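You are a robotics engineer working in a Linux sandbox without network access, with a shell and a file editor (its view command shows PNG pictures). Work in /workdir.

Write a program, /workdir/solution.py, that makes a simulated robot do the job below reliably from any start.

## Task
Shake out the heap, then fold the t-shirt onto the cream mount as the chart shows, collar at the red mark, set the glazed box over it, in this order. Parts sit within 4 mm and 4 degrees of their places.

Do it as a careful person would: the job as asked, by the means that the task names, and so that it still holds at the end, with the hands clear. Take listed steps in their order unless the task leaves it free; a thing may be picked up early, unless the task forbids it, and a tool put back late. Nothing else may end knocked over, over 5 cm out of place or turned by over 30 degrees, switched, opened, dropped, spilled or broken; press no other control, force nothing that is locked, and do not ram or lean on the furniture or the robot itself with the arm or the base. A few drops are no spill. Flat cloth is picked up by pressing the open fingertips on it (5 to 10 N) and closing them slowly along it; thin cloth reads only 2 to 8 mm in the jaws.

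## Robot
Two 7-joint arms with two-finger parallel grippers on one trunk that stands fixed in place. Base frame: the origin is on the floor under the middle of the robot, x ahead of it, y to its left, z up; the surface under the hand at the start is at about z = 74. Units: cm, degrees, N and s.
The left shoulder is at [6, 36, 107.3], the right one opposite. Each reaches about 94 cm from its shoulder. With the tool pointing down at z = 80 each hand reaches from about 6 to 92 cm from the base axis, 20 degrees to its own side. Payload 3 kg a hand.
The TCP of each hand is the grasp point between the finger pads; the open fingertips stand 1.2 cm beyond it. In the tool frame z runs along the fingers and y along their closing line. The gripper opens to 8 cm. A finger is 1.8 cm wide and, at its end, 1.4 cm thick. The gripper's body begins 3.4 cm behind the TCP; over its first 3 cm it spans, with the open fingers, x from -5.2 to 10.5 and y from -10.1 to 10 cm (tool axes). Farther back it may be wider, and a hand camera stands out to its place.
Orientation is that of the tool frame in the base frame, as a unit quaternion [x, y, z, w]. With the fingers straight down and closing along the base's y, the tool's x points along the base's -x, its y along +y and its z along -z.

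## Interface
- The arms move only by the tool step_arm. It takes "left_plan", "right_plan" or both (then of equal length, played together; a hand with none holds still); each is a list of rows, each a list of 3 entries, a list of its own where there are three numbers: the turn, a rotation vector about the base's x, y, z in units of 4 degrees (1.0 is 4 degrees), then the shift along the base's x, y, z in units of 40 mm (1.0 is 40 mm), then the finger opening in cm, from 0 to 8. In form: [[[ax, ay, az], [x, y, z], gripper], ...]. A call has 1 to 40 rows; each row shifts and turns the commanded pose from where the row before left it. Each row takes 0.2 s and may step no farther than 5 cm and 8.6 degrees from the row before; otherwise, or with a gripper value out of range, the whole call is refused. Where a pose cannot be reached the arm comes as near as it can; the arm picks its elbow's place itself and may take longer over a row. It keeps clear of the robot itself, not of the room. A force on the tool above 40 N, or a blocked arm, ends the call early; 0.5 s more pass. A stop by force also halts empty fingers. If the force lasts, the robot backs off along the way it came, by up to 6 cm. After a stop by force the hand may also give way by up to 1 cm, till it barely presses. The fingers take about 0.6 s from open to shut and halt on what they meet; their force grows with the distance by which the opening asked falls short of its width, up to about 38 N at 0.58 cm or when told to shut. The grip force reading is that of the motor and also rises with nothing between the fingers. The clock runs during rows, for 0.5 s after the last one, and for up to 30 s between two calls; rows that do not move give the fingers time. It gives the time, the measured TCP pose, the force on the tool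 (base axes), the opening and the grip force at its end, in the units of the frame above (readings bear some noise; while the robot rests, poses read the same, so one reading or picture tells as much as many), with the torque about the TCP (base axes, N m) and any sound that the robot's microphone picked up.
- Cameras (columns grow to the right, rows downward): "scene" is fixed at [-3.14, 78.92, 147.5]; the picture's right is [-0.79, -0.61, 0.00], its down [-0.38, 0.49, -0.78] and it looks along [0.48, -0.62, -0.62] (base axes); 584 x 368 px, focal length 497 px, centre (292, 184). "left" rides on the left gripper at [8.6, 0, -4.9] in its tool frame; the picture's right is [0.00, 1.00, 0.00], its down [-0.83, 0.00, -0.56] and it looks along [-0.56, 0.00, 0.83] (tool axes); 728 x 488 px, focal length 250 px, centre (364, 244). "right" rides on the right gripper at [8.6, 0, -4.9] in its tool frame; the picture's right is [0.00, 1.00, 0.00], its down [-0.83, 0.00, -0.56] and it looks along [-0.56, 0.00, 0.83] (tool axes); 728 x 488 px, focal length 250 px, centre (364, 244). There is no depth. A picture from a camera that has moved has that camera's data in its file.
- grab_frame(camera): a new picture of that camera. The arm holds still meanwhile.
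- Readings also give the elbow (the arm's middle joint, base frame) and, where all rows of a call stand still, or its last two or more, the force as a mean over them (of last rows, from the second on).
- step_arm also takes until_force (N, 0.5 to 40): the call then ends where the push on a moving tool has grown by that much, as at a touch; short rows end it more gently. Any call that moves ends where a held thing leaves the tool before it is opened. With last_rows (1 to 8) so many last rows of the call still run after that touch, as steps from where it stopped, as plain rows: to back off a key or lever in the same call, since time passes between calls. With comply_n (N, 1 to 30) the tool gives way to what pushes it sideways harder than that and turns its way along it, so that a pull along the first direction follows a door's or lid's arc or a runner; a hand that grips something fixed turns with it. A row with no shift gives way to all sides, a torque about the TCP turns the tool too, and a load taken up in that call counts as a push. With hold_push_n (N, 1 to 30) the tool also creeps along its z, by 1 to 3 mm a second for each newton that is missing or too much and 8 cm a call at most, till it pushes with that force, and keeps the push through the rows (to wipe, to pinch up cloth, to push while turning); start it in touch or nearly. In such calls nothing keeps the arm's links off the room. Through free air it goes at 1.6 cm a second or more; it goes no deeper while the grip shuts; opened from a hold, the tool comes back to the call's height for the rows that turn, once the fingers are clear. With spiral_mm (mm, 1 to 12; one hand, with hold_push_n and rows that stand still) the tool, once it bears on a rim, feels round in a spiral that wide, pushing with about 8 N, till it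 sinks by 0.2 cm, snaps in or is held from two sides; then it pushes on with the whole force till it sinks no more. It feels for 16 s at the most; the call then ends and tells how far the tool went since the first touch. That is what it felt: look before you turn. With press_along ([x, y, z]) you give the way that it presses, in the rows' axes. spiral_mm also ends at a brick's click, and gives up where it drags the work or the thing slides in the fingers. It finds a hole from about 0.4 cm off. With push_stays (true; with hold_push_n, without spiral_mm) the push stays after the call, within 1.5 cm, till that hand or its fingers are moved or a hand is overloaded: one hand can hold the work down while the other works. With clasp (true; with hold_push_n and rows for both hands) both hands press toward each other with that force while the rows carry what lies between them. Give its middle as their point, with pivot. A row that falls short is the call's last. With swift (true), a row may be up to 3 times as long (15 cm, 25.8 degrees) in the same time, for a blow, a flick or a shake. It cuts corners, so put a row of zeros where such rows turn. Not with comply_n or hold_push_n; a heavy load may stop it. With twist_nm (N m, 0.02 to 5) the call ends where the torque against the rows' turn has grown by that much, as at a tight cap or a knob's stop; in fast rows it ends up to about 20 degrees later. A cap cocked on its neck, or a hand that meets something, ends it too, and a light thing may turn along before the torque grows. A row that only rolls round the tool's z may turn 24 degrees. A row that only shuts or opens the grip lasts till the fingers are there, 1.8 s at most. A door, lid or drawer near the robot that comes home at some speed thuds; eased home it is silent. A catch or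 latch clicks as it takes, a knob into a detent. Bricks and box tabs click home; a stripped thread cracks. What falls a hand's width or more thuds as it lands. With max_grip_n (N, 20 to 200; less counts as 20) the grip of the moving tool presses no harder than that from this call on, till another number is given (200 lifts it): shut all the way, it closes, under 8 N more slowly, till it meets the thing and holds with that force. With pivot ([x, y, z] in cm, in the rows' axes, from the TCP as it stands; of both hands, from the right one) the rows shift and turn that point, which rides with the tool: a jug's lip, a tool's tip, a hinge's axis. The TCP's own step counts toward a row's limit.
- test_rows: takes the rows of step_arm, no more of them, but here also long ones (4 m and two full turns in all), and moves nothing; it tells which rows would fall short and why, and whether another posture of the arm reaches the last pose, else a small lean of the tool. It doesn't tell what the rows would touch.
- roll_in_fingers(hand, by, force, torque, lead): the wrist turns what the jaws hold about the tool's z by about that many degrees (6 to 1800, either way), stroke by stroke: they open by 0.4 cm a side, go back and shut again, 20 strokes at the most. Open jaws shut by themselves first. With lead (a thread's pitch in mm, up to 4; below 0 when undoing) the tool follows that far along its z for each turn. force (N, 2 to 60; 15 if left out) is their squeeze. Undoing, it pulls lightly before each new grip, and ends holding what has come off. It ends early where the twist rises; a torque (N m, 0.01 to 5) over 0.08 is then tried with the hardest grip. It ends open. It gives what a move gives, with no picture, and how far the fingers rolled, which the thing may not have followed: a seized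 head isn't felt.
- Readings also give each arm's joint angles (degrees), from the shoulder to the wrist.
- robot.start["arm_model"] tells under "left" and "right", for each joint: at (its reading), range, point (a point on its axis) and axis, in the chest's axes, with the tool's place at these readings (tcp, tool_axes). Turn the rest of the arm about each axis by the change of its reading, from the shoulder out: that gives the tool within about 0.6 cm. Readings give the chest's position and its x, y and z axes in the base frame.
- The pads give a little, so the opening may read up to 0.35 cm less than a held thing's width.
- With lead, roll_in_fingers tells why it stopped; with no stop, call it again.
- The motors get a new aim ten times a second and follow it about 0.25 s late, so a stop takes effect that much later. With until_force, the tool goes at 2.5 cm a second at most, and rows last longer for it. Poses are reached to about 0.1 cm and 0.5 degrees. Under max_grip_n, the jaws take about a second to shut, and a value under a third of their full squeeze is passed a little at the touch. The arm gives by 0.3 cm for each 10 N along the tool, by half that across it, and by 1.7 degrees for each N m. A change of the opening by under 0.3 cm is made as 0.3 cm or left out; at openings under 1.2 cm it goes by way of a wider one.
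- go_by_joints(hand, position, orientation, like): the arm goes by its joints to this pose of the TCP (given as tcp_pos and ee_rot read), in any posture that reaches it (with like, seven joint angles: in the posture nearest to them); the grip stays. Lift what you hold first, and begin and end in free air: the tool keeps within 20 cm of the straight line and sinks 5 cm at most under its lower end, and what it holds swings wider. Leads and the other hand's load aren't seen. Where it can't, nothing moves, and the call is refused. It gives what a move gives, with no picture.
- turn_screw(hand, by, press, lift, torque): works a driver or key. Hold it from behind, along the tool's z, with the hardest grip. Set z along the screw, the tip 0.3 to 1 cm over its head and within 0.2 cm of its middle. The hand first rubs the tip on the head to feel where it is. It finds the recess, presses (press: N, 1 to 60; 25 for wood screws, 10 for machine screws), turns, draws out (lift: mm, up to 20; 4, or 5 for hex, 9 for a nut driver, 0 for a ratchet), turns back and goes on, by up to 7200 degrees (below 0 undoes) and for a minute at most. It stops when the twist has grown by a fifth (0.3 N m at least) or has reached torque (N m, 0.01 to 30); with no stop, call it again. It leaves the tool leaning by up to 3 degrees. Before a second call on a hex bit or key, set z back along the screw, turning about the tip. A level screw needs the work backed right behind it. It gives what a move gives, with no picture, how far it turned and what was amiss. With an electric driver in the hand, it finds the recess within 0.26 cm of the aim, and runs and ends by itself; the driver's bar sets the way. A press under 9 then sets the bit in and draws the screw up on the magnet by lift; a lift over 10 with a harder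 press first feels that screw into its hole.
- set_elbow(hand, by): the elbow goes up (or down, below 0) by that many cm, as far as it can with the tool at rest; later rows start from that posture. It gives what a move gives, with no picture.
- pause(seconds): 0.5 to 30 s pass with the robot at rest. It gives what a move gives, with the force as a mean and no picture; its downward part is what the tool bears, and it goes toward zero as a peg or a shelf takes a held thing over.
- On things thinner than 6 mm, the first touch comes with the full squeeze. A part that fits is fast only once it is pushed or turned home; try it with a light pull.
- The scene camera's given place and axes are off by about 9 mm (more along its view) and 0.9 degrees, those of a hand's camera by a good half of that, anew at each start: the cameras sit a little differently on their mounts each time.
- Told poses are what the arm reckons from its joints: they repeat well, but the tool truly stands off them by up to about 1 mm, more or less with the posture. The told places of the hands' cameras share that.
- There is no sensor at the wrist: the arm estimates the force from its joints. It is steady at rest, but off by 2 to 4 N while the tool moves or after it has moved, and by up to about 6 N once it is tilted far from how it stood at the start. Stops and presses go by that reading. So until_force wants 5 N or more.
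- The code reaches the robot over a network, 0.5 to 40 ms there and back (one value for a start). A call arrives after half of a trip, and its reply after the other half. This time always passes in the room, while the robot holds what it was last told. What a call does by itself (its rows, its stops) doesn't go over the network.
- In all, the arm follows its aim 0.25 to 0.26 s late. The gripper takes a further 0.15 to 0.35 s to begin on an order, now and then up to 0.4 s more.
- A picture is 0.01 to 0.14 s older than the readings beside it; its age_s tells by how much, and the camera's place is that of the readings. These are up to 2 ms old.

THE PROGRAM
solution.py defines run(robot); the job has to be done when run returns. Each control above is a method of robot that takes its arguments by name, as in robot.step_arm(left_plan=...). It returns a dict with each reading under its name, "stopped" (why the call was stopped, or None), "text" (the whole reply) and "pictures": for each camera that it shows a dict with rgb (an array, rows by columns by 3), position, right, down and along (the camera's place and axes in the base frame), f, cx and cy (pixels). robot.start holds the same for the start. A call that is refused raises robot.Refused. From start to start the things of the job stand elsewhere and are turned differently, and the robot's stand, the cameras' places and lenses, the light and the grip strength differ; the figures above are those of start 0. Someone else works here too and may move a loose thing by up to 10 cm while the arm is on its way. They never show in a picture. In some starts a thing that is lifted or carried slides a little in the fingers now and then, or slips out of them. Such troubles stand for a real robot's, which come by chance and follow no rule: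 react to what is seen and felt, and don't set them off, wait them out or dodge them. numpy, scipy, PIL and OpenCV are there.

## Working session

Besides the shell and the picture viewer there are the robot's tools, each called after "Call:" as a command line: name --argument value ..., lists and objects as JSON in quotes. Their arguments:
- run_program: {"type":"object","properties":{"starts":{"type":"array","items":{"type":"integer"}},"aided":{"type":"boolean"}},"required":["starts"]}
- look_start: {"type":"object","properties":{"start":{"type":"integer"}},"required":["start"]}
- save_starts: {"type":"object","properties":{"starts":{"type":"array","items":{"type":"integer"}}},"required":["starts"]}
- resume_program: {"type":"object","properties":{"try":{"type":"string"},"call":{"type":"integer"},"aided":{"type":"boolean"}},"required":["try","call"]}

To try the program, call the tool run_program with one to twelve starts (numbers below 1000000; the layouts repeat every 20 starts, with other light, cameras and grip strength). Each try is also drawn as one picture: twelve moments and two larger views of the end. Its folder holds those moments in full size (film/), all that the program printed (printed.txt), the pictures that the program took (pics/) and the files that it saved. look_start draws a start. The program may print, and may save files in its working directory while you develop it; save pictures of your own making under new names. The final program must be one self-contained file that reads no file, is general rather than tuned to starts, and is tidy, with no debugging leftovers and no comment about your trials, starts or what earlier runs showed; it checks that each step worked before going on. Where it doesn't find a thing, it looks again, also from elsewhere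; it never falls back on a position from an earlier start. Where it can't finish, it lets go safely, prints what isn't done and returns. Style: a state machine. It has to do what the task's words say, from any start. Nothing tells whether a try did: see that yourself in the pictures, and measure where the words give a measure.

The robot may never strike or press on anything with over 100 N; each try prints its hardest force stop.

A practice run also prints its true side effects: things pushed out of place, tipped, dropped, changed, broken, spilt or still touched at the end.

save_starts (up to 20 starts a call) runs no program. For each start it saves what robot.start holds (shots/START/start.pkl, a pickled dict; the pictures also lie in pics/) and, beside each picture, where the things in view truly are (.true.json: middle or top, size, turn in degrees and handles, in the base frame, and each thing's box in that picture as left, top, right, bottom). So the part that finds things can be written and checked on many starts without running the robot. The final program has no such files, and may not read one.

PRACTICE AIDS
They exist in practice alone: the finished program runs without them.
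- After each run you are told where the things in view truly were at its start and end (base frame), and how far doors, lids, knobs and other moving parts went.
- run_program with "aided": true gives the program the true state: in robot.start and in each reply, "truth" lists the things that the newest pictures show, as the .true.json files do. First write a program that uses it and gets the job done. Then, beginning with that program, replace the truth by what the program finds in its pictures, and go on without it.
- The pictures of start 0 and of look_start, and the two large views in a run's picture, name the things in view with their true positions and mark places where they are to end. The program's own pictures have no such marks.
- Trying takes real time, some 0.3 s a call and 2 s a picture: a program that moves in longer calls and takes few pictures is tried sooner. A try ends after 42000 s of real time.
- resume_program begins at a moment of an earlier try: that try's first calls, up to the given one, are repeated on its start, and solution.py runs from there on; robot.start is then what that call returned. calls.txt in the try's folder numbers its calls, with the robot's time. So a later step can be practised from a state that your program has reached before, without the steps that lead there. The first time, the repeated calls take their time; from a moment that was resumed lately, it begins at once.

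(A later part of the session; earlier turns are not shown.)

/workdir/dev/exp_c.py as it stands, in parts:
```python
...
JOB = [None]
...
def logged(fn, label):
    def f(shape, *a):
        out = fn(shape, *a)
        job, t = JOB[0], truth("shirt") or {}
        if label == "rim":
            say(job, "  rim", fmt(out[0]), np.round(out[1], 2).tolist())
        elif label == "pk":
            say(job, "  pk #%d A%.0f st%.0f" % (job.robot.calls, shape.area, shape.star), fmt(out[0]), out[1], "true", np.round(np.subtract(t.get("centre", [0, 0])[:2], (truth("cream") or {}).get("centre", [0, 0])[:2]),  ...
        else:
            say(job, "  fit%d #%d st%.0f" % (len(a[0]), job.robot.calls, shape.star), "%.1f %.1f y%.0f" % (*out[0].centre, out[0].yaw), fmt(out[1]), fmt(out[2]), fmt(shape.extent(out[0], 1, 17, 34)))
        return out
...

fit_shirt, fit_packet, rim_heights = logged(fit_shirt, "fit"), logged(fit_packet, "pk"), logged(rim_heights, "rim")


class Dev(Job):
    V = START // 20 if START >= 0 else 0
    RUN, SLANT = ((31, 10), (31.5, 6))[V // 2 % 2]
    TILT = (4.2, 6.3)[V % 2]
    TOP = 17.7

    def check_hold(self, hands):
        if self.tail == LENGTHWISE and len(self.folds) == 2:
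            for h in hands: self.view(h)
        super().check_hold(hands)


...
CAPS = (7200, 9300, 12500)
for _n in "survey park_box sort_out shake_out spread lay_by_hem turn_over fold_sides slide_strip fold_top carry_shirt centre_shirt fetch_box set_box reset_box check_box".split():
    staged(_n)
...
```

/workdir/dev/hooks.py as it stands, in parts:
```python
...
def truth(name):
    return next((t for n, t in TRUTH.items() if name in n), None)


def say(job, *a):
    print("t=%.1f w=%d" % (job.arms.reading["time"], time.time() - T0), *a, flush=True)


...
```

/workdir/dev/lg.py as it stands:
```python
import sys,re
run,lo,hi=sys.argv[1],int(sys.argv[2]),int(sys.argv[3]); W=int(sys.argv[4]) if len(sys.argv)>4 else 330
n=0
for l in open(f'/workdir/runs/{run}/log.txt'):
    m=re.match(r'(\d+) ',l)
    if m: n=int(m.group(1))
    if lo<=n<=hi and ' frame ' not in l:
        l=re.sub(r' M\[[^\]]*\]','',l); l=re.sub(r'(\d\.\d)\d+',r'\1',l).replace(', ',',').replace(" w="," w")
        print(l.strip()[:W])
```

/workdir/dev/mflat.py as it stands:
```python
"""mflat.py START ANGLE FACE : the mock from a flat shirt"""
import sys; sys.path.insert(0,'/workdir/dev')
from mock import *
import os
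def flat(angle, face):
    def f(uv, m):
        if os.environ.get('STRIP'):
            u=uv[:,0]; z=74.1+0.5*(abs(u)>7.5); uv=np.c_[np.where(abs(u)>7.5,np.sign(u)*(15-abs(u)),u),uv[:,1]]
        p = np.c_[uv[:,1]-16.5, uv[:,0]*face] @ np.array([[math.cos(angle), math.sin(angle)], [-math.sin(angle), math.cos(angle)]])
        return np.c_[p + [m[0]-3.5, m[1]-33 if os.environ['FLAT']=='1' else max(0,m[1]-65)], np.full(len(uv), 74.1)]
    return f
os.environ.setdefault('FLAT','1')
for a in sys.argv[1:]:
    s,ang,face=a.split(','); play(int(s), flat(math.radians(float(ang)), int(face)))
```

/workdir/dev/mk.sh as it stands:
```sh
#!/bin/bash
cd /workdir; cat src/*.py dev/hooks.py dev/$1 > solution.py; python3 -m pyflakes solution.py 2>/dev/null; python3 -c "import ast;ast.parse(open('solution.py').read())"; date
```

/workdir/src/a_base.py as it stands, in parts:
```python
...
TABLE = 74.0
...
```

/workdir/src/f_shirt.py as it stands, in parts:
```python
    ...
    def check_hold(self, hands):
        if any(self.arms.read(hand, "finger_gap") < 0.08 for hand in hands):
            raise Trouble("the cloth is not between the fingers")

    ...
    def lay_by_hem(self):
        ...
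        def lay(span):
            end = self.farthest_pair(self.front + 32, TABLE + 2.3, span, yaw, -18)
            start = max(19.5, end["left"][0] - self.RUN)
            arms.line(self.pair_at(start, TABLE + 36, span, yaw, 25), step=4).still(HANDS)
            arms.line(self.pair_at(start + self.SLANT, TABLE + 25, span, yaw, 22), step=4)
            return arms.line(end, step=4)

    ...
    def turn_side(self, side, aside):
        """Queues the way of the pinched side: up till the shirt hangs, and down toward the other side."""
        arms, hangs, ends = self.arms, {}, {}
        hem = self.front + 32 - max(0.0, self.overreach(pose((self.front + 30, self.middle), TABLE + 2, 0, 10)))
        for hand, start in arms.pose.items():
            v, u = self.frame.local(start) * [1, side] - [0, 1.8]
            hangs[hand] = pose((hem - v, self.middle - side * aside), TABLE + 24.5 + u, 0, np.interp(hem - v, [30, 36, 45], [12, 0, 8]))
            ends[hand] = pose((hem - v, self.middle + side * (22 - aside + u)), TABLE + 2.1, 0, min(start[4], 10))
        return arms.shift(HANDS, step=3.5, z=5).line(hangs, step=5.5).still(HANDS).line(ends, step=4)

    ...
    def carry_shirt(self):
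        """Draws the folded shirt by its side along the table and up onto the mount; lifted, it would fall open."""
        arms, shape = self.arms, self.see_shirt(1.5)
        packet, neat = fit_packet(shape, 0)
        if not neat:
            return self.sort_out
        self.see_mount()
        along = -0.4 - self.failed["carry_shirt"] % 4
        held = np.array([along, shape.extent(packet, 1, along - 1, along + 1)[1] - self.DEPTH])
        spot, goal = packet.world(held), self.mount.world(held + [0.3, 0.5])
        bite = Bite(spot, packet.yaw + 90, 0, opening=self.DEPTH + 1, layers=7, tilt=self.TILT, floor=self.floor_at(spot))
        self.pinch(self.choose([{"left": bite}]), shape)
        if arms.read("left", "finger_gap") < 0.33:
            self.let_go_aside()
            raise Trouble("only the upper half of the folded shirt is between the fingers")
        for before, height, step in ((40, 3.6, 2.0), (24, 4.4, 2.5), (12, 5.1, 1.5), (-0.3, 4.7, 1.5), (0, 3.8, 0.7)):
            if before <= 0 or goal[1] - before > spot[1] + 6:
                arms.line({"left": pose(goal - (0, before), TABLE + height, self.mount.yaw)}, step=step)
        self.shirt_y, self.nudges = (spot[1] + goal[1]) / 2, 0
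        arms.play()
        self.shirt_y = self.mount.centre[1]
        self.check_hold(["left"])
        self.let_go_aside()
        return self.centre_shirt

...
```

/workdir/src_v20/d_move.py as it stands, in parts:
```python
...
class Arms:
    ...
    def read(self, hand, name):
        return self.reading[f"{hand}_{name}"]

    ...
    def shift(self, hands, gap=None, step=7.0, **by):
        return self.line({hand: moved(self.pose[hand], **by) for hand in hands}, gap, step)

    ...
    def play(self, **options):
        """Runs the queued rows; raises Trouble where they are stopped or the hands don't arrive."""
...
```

Call:
run_program --starts '[0,20,47]' --aided true

```text
start 0: the program ran to its end; ended at 47 s after 103 calls; force stops 0; side effects: none; picture: runs/021_start0/film.png
truly, at the start (base frame, cm): baby t-shirt middle [45.0, 25.0, 77.1], its own corners (two of the hem, then the upper outer ends) [[41.8, 22.7, 74.1], [40.0, 29.7, 74.1], [41.1, 31.1, 74.1], [51.4, 20.1, 74.1]], the middle of its top edge [45.3, 29.2, 77.8], 21% lying open; glazed box middle [49.3, -11.6, 77.5], turned -11.0 degrees; cream mount middle [44.0, 58.5, 75.0], turned -90.0 degrees; folding chart middle [68.3, 25.2, 87.3], turned -90.0 degrees; box frame back middle [44.0, 58.5, 74.4], turned -90.0 degrees
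truly, at the end (base frame, cm): baby t-shirt middle [45.0, 25.0, 77.1], its own corners (two of the hem, then the upper outer ends) [[41.8, 22.7, 74.1], [40.0, 29.7, 74.1], [41.1, 31.1, 74.1], [51.4, 20.1, 74.1]], the middle of its top edge [45.3, 29.2, 77.8], 21% lying open; glazed box middle [49.3, -11.6, 77.5], turned -11.0 degrees; folding chart middle [68.3, 25.2, 87.3], turned -90.0 degrees
23.0 33.2 hem 30.5 over 3.3 oooo(22) T oooooo(29) oooo(22) oooo(22)
23.0 35.6 hem 32.9 over 0.9 oooo(25) T oooooo(31) oooo(25) oooo(25)
23.0 38.5 hem 35.3 over -1.5 oooo(26) T oooooo(31) oooo(26) oooo(26)
r-7/18:True r-7/26:True r0/18:True r0/26:True r6/18:True r6/26:True l6/18:True l6/26:True

start 20: the program ran to its end; ended at 43 s after 103 calls; force stops 0; side effects: none; picture: runs/021_start20/film.png
truly, at the start (base frame, cm): baby t-shirt middle [45.0, 25.0, 77.1], its own corners (two of the hem, then the upper outer ends) [[41.8, 22.7, 74.1], [40.0, 29.7, 74.1], [41.1, 31.1, 74.1], [51.4, 20.1, 74.1]], the middle of its top edge [45.3, 29.2, 77.8], 21% lying open; glazed box middle [49.3, -11.6, 77.5], turned -11.0 degrees; cream mount middle [44.0, 58.5, 75.0], turned -90.0 degrees; box frame back middle [44.0, 58.5, 74.4], turned -90.0 degrees; folding chart middle [68.3, 25.2, 87.3], turned -90.0 degrees
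truly, at the end (base frame, cm): baby t-shirt middle [45.0, 25.0, 77.1], its own corners (two of the hem, then the upper outer ends) [[41.8, 22.7, 74.1], [40.0, 29.7, 74.1], [41.1, 31.1, 74.1], [51.4, 20.1, 74.1]], the middle of its top edge [45.3, 29.2, 77.8], 21% lying open; glazed box middle [49.3, -11.6, 77.5], turned -11.0 degrees; folding chart middle [68.3, 25.2, 87.3], turned -90.0 degrees
28.0 33.2 hem 30.5 over 3.3 oooo(27) T oooooo(34) oooo(27) oooo(27)
28.0 35.6 hem 32.9 over 0.9 oooo(30) T oooooo(36) oooo(30) oooo(30)
28.0 38.5 hem 35.3 over -1.5 oooo(31) T oooooo(36) oooo(31) oooo(31)
r-7/18:True r-7/26:True r0/18:True r0/26:True r6/18:True r6/26:True l6/18:True l6/26:True

start 47: the program ran to its end; ended at 44 s after 103 calls; force stops 0; side effects: keepsake sheet is still touched; picture: runs/021_start47/film.png
truly, at the start (base frame, cm): baby t-shirt middle [44.9, 26.0, 77.2], its own corners (two of the hem, then the upper outer ends) [[49.8, 29.3, 74.2], [45.7, 28.4, 74.2], [36.9, 31.5, 74.5], [48.1, 17.3, 74.1]], the middle of its top edge [36.6, 21.5, 75.0], 24% lying open; glazed box middle [42.6, -12.0, 77.5], turned 176.0 degrees; cream mount middle [44.0, 58.5, 75.0], turned -90.0 degrees; box frame back middle [44.0, 58.5, 74.4], turned -90.0 degrees; folding chart middle [66.0, 23.2, 87.3], turned -90.0 degrees
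truly, at the end (base frame, cm): baby t-shirt middle [44.9, 26.0, 77.2], its own corners (two of the hem, then the upper outer ends) [[49.8, 29.3, 74.2], [45.7, 28.4, 74.2], [36.9, 31.5, 74.5], [48.1, 17.3, 74.1]], the middle of its top edge [36.6, 21.5, 75.0], 24% lying open; glazed box middle [42.6, -12.0, 77.5], turned 176.0 degrees; folding chart middle [67.7, 22.9, 87.3], turned -86.0 degrees
33.0 33.2 hem 30.5 over 3.3 oooo(32) T ...ooo(39) oooo(32) oooo(32)
33.0 35.6 hem 32.9 over 0.9 oooo(35) T ...ooo(41) oooo(35) oooo(35)
33.0 38.5 hem 35.3 over -1.5 oooo(36) T ...ooo(41) oooo(36) oooo(36)
r-7/18:True r-7/26:True r0/18:True r0/26:True r6/18:True r6/26:True l6/18:True l6/26:True
```

```bash
cd /workdir; python3 - <<'E'
def sub(p,*pairs):
    s=open(p).read()
    for a,b in zip(pairs[::2],pairs[1::2]):
        assert s.count(a)==1,(p,a,s.count(a))
        s=s.replace(a,b)
    open(p,'w').write(s)
sub('src/f_shirt.py',"end[\"left\"][0] - self.RUN)","end[\"left\"][0] - 31)","start + self.SLANT,","start + 8,",
"""        arms, hangs, ends = self.arms, {}, {}
""","""        arms, hangs, ends, high = self.arms, {}, {}, TABLE + 24.5 - 1.5 * (self.failed["turn_over"] % 4)
""","TABLE + 24.5 + u, 0,","high + u, 0,")
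sub('dev/exp_c.py',"""    RUN, SLANT = ((31, 10), (31.5, 6))[V // 2 % 2]
    TILT = (4.2, 6.3)[V % 2]
    TOP = 17.7
""","""    LAND, RISE, OPEN = ((3.3, 1.0, 2.0), (4.0, 0.2, 2.6))[V % 2]
    DEPTH, TILT = ((4.2, 10), (3.4, 12))[V // 2 % 2]
""",
"""        super().check_hold(hands)
""","""            print("g", *(self.arms.read(h, "finger_gap") for h in hands), end=" ")
        super().check_hold(hands)
""",
"""        elif label == "pk":
""","""        elif label == "ch":
            say(job, "  ch #%d %.1f true top %s neck %s" % (job.robot.calls, out, t.get("top_z"), t.get("neck", [0] * 3)[2]))
        elif label == "pk":
""",
"""logged(rim_heights, "rim")
""","""logged(rim_heights, "rim")
collar_height = logged(collar_height, "ch")
""","fold_top carry_shirt centre_shirt fetch_box","fold_top smooth_collar carry_shirt centre_shirt fetch_box")
E
bash dev/mk.sh exp_c.py; cd dev; STRIP=1 FLAT=2 timeout 500 python3 mflat.py 0,180,1 2>&1 | tail -30 | cut -c1-220
```

```text
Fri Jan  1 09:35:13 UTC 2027
t=41.6 w=2   fit2 #39 st0 56.8 -0.0 y180 1.5 [0.2, 0.5, 0.2] [-7.2, 7.2]
slide_strip t=51.4 w=2   fit2 #44 st0 56.8 0.0 y180 1.5 [0.2, 0.5, 0.2] [-7.2, 7.2]
slide_strip t=62.8 w=2   fit2 #49 st0 56.7 -0.0 y180 1.5 [0.2, 0.5, 0.3] [-7.2, 7.2]
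slide_strip t=72.6 w=3   fit2 #54 st0 56.7 -0.0 y180 1.5 [0.2, 0.5, 0.3] [-7.2, 7.2]
g 0.7 0.7 g 0.7 0.7 fold_top t=98.1 w=4   pk #71 A219 st13 (45.2 0.5 y0.0 s13.6x16.5) False true [1.2, -58.4] 76.1
t=100.3 w=4   ch #75 1.0 true top 76.1 neck 74.1
t=106.1 w=4   pk #78 A220 st13 (45.2 0.5 y0.0 s13.6x16.6) False true [1.2, -58.4] 76.1
t=108.3 w=4   ch #82 1.2 true top 76.1 neck 74.1
t=109.4 w=4   pk #84 A220 st13 (45.2 0.5 y0.0 s13.6x16.6) False true [1.2, -58.4] 76.1
carry_shirt t=110.3 w=5   fit0 #86 st14 52.3 0.5 y180 19.5 [0.6, 4.1, 1.4] [nan, nan]
sh sp sh sp sp lay_by_hem t=243.5 w=11   fit0 #146 st14 55.7 0.0 y180 1.6 [0.2, 0.4, 0.1] [-14.7, 14.3]
turn_over t=268.4 w=12   fit0 #159 st0 56.1 -5.3 y174 1.6 [0.1, 0.5, 0.2] [-18.6, 15.8]
t=269.3 w=12   fit0 #161 st0 56.2 -5.4 y174 1.4 [0.2, 0.4, 0.2] [-18.6, 15.9]
t=292.0 w=13   fit1 #174 st0 57.1 0.6 y175 1.5 [0.3, 0.5, 0.2] [-7.7, 18.9]
t=292.9 w=13   fit0 #176 st0 57.1 -0.5 y172 1.5 [0.2, 3.8, 0.8] [-7.9, 18.4]
sh sp sh sp sp lay_by_hem t=427.9 w=19   fit0 #236 st14 55.7 -0.6 y180 1.6 [0.2, 0.6, 0.6] [-14.3, 12.3]
sh sp sp lay_by_hem t=520.8 w=23   fit0 #277 st0 55.7 -0.1 y180 1.5 [0.2, 0.5, 0.0] [-14.8, 14.6]
t=521.7 w=24   fit0 #279 st0 55.9 -0.1 y180 1.3 [0.1, 0.3, 0.2] [-14.8, 14.8]
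t=544.6 w=24   fit1 #292 st0 56.3 -7.4 y177 1.4 [0.3, 0.8, 0.2] [-18.9, 7.6]
g 0.45 0.5 t=567.5 w=26   fit2 #307 st0 56.9 -2.6 y181 2.0 [0.9, 2.2, 0.4] [-8.9, 9.5]
t=568.4 w=26   fit0 #309 st0 56.7 -3.0 y176 2.0 [0.7, 4.4, 1.9] [-7.3, 11.1]
sh sp sh sp sh sh sh sp sh sp sp sh sh sp sh sh sh sh sp sh Not done: the shirt is not folded onto the mount, and the box is not set over it.
== mock 0 sim 965 s, awake 333 s, real 46 s, calls 447 [70.58, -18.94, 77.61] 0.0 [44.  58.5 75. ]
```

```bash
cd /workdir; python3 - <<'E'
p='dev/exp_c.py'; s=open(p).read()
s=s.replace("""        job, t = JOB[0], truth("shirt") or {}
""","""        job, t = JOB[0], truth("shirt") or {}
        if label == "pk" and os.environ.get("NEAT"): out = out[0], True
""")
open(p,'w').write(s)
E
bash dev/mk.sh exp_c.py; cd dev; NEAT=1 STRIP=1 FLAT=2 timeout 500 python3 mflat.py 3,180,1 2>&1 | tail -22 | cut -c1-220; python3 lg.py mock_start3 70 100 200
```

```text
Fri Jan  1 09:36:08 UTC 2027
t=1057 w=39 #545 TROUBLE spread: the hands can't get at the cloth
t=1060.0 w=39   fit0 #548 st0 50.7 54.3 y192 32.5 [1.2, 2.8, 0.9] [nan, nan]
t=1066 w=39 #567 TROUBLE spread: the hands can't get at the cloth
t=1069.3 w=39   fit0 #570 st0 50.8 54.3 y192 32.4 [1.1, 2.8, 1.0] [nan, nan]
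sh sp sh sh sh sp sh sh sp sh sp sh sp sp sp sh sp lay_by_hem t=1452.6 w=56   fit0 #741 st0 56.5 0.0 y180 1.6 [0.2, 0.5, 0.2] [-14.7, 14.5]
t=1453.5 w=56   fit0 #743 st0 56.7 0.0 y180 1.4 [0.2, 0.4, 0.3] [-15.0, 14.4]
t=1476.0 w=57   fit1 #756 st0 57.2 7.2 y182 1.4 [0.3, 0.5, 0.3] [-8.3, 19.1]
g 0.55 0.45 t=1498.7 w=58   fit2 #771 st0 58.1 1.4 y180 2.2 [0.3, 1.0, 0.3] [-8.5, 8.1]
g 0.8500000000000001 0.8 g 0.8500000000000001 0.8 fold_top t=1524.4 w=60   pk #788 A228 st8 (46.4 2.0 y-20.9 s13.9x17.4) True true [2.3, -56.6] 76.2
t=1526.6 w=60   ch #792 2.0 true top 76.2 neck 74.1
t=1527.7 w=60   pk #794 A228 st9 (46.4 2.0 y-20.9 s13.9x17.4) True true [2.3, -56.6] 76.2
      MOCK 720 left hits table/wall [48.4  8.4 75.3]
g 1.0 g 1.0 carry_shirt t=1549.4 w=62   pk #807 A253 st4 (44.8 54.2 y-74.0 s21.8x13.2) True true [0.0, -1.4] 77.8
t=1568.5 w=62   pk #813 A253 st4 (44.7 54.2 y-73.3 s21.8x13.3) True true [0.0, -1.4] 77.8
t=1587.6 w=62   pk #819 A253 st4 (44.8 54.2 y-73.3 s21.9x13.3) True true [0.0, -1.4] 77.8
t=1606.7 w=63   pk #825 A253 st4 (44.8 54.2 y-73.3 s21.9x13.3) True true [0.0, -1.4] 77.8
t=1625.8 w=63   pk #831 A253 st4 (44.8 54.2 y-73.6 s21.8x13.1) True true [0.0, -1.4] 77.8
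t=1644.9 w=63   pk #837 A253 st4 (44.8 54.2 y-73.2 s21.8x13.3) True true [0.0, -1.4] 77.8
t=1664.0 w=64   pk #843 A253 st4 (44.8 54.2 y-74.0 s21.9x13.3) True true [0.0, -1.4] 77.8
t=1683.1 w=64   pk #849 A253 st4 (44.8 54.2 y-73.4 s21.8x13.2) True true [0.0, -1.4] 77.8
Not done: the shirt is not folded onto the mount, and the box is not set over it.
== mock 3 sim 1683 s, awake 380 s, real 65 s, calls 768 [70.56, -18.99, 77.56] 0.0 [44.  58.5 75. ]
70 t=96.3 w3 n=8 ['swift'] l [50.1,58.5,97.2] F[0,0,0] g8.0/0 J[0,0,0,0,0,0,0] E5 | r [45.5,-44.0,104.0] F[0,0,0] g8.0/0 J[0,0,0,0,0,0,0] E7 ['']
72 test every row is in reach
73 t=98.8 w4 n=10 ['swift'] l [45.9,6.2,82.7] F[0,0,0] g5.2/0 J[0,0,0,0,0,0,0] E9 | r [45.5,-44.0,104.0] F[0,0,0] g5.2/0 J[0,0,0,0,0,0,0] E7 ['']
75 t=99.9 w4 n=3 [] l [45.9,6.2,76.7] F[0,0,0] g5.2/0 J[0,0,0,0,0,0,0] E9 ['']
76 t=104.4 w4 n=10 ['hold_push_n'] l [45.8,5.9,75.2] F[0,0,0] g1.0/0 J[0,0,0,0,0,0,0] E9 ['']
78 t=112.1 w5 n=36 [] l [43.9,62.6,77.8] F[0,0,0] g1.0/0 J[0,0,0,0,0,0,0] E4 ['']
80 t=115.0 w5 n=12 [] l [43.9,65.6,89.4] F[0,0,0] g6.0/0 J[0,0,0,0,0,0,0] E3 ['']
STATE centre_shirt
81 t=116.1 w5 n=3 ['swift'] l [50.1,58.4,97.2] F[0,0,0] g8.0/0 J[0,0,0,0,0,0,0] E5 | r [45.5,-44.0,104.0] F[0,0,0] g8.0/0 J[0,0,0,0,0,0,0] E7 ['']
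83 t=118.0 w5 n=7 ['swift'] l [41.7,54.4,77.9] F[0,0,0] g8.0/0 J[0,0,0,0,0,0,0] E5 | r [45.5,-44.0,104.0] F[0,0,0] g8.0/0 J[0,0,0,0,0,0,0] E7 ['']
84 t=124.7 w5 n=21 ['hold_push_n'] l [41.8,58.4,76.7] F[0,0,0] g8.0/0 J[0,0,0,0,0,0,0] E4 ['']
85 t=125.6 w5 n=2 [] l [41.8,58.4,80.7] F[0,0,0] g8.0/0 J[0,0,0,0,0,0,0] E4 ['']
STATE centre_shirt
86 t=127.1 w5 n=5 ['swift'] l [50.1,58.4,97.2] F[0,0,0] g8.0/0 J[0,0,0,0,0,0,0] E5 | r [45.5,-44.0,104.0] F[0,0,0] g8.0/0 J[0,0,0,0,0,0,0] E7 ['']
88 t=129.0 w6 n=7 ['swift'] l [41.7,54.6,77.9] F[0,0,0] g8.0/0 J[0,0,0,0,0,0,0] E5 | r [45.5,-44.0,104.0] F[0,0,0] g8.0/0 J[0,0,0,0,0,0,0] E7 ['']
89 t=135.5 w6 n=20 ['hold_push_n'] l [41.8,58.4,76.7] F[0,0,0] g8.0/0 J[0,0,0,0,0,0,0] E4 ['']
90 t=136.4 w6 n=2 [] l [41.8,58.4,80.7] F[0,0,0] g8.0/0 J[0,0,0,0,0,0,0] E4 ['']
STATE centre_shirt
91 t=137.9 w6 n=5 ['swift'] l [50.1,58.4,97.2] F[0,0,0] g8.0/0 J[0,0,0,0,0,0,0] E5 | r [45.5,-44.0,104.0] F[0,0,0] g8.0/0 J[0,0,0,0,0,0,0] E7 ['']
93 t=139.8 w6 n=7 ['swift'] l [41.7,54.6,77.9] F[0,0,0] g8.0/0 J[0,0,0,0,0,0,0] E5 | r [45.5,-44.0,104.0] F[0,0,0] g8.0/0 J[0,0,0,0,0,0,0] E7 ['']
94 t=146.3 w6 n=20 ['hold_push_n'] l [41.8,58.4,76.7] F[0,0,0] g8.0/0 J[0,0,0,0,0,0,0] E4 ['']
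95 t=147.2 w6 n=2 [] l [41.8,58.4,80.7] F[0,0,0] g8.0/0 J[0,0,0,0,0,0,0] E4 ['']
STATE centre_shirt
96 t=148.7 w6 n=5 ['swift'] l [50.1,58.4,97.2] F[0,0,0] g8.0/0 J[0,0,0,0,0,0,0] E5 | r [45.5,-44.0,104.0] F[0,0,0] g8.0/0 J[0,0,0,0,0,0,0] E7 ['']
98 t=150.6 w6 n=7 ['swift'] l [41.7,54.5,77.9] F[0,0,0] g8.0/0 J[0,0,0,0,0,0,0] E5 | r [45.5,-44.0,104.0] F[0,0,0] g8.0/0 J[0,0,0,0,0,0,0] E7 ['']
99 t=157.3 w6 n=21 ['hold_push_n'] l [41.8,58.5,76.7] F[0,0,0] g8.0/0 J[0,0,0,0,0,0,0] E4 ['']
100 t=158.2 w6 n=2 [] l [41.8,58.5,80.7] F[0,0,0] g8.0/0 J[0,0,0,0,0,0,0] E4 ['']
STATE centre_shirt
```

```bash
cd /workdir; for s in 442 468 516 615; do echo $s; awk '/STATE/{on=($2=="carry_shirt")} on && / g0\./' runs/020_start$s/log.txt | sed 's/ M\[[^]]*\]//; s/J\[.*//' | cut -c1-150; done; grep -h "hold_push_n" runs/020_start*/log.txt | grep -o "g0\.[0-9]*/[0-9]*" | awk -F/ '{print ($2<10?"low":"high")}' | sort | uniq -c
```

```text
442
144 t=282.9 w=3908 n=10 ['hold_push_n'] l [54.72, 7.25, 76.11] F[1.1, -1.5, 7.5] g0.66/5 
146 t=291.2 w=4150 n=39 [] l [50.69, 70.37, 77.66] F[-0.5, 3.5, 9.6] g0.38/27 
468
181 t=371.3 w=5139 n=10 ['hold_push_n'] l [62.47, 4.55, 75.96] F[-0.4, -0.1, 6.8] g0.22/33 
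183 t=379.8 w=5404 n=40 [] l [55.77, 73.85, 78.25] F[0.5, -0.6, -0.5] g0.21/33 
184 t=380.9 w=5430 n=3 [] l [55.81, 74.76, 77.23] F[-0.3, 0.3, 4.0] g0.21/33 
516
276 t=615.0 w=7622 n=10 ['hold_push_n'] l [50.08, 4.65, 76.09] F[1.1, -1.6, 6.9] g0.27/33 
278 t=623.5 w=7751 n=40 [] l [45.6, 73.96, 78.34] F[0.5, -1.8, 0.2] g0.25/33 
279 t=624.6 w=7767 n=3 [] l [45.66, 74.83, 77.32] F[0.1, 1.1, 1.9] g0.25/33 
615
236 t=506.3 w=6373 n=10 ['hold_push_n'] l [52.46, 0.86, 76.13] F[-0.3, 1.1, 6.6] g0.66/3 
238 t=514.8 w=6595 n=40 [] l [45.93, 64.43, 77.66] F[-2.8, 3.1, 12.8] g0.43/22 
    180 high
     99 low
```

```bash
cd /workdir; python3 - <<'E'
p='src/f_shirt.py'; s=open(p).read()
a='''        if arms.read("left", "finger_gap") < 0.33:
'''
assert a in s
s=s.replace(a,'''        arms.shift(["left"], step=0.3, z=0.5).play()
        if arms.read("left", "finger_gap") < 0.32:
''')
open(p,'w').write(s)
E
bash dev/mk.sh exp_c.py; rm -rf src_v22; cp -r src src_v22; cd dev; NEAT=1 STRIP=1 FLAT=2 timeout 100 python3 mflat.py 3,180,1 2>&1 | head -14 | cut -c1-160
```

```text
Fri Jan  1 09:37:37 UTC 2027
t=36.2 w=2   fit2 #31 st0 56.8 -0.0 y180 1.5 [0.2, 0.5, 0.2] [-7.2, 7.2]
slide_strip t=46.0 w=2   fit2 #36 st0 56.7 -0.0 y180 1.6 [0.2, 0.5, 0.3] [-7.2, 7.2]
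slide_strip t=55.8 w=2   fit2 #41 st0 56.8 -0.0 y180 1.5 [0.2, 0.5, 0.2] [-7.2, 7.2]
slide_strip t=65.6 w=2   fit2 #46 st0 56.7 -0.1 y180 1.6 [0.2, 0.5, 0.3] [-7.2, 7.2]
g 0.7 0.7 g 0.7 0.7 fold_top t=90.9 w=3   pk #63 A211 st12 (46.0 -0.1 y-1.6 s13.7x15.5) True true [2.2, -58.5] 76.0
t=93.1 w=4   ch #67 1.2 true top 76.0 neck 74.1
t=94.2 w=4   pk #69 A211 st13 (46.0 -0.0 y-2.7 s13.7x15.5) True true [2.2, -58.5] 76.0
      MOCK 74 left hits table/wall [45.9  6.  75.3]
g 1.0 g 1.0 carry_shirt t=117.0 w=6   pk #83 A241 st3 (44.5 54.4 y-50.6 s14.1x19.6) True true [0.2, -2.2] 78.4
t=131.2 w=6   pk #88 A240 st3 (44.5 54.4 y-45.9 s13.7x20.1) True true [0.2, -2.2] 78.4
t=144.8 w=7   pk #93 A240 st3 (44.5 54.3 y-42.3 s13.6x20.1) True true [0.2, -2.2] 78.4
t=158.0 w=7   pk #98 A240 st3 (44.5 54.3 y-42.8 s13.6x20.1) True true [0.2, -2.2] 78.4
t=171.4 w=7   pk #103 A241 st3 (44.5 54.4 y-44.9 s13.6x20.2) True true [0.2, -2.2] 78.4
t=185.0 w=8   pk #108 A241 st3 (44.5 54.3 y-42.7 s13.6x20.1) True true [0.2, -2.2] 78.4
```

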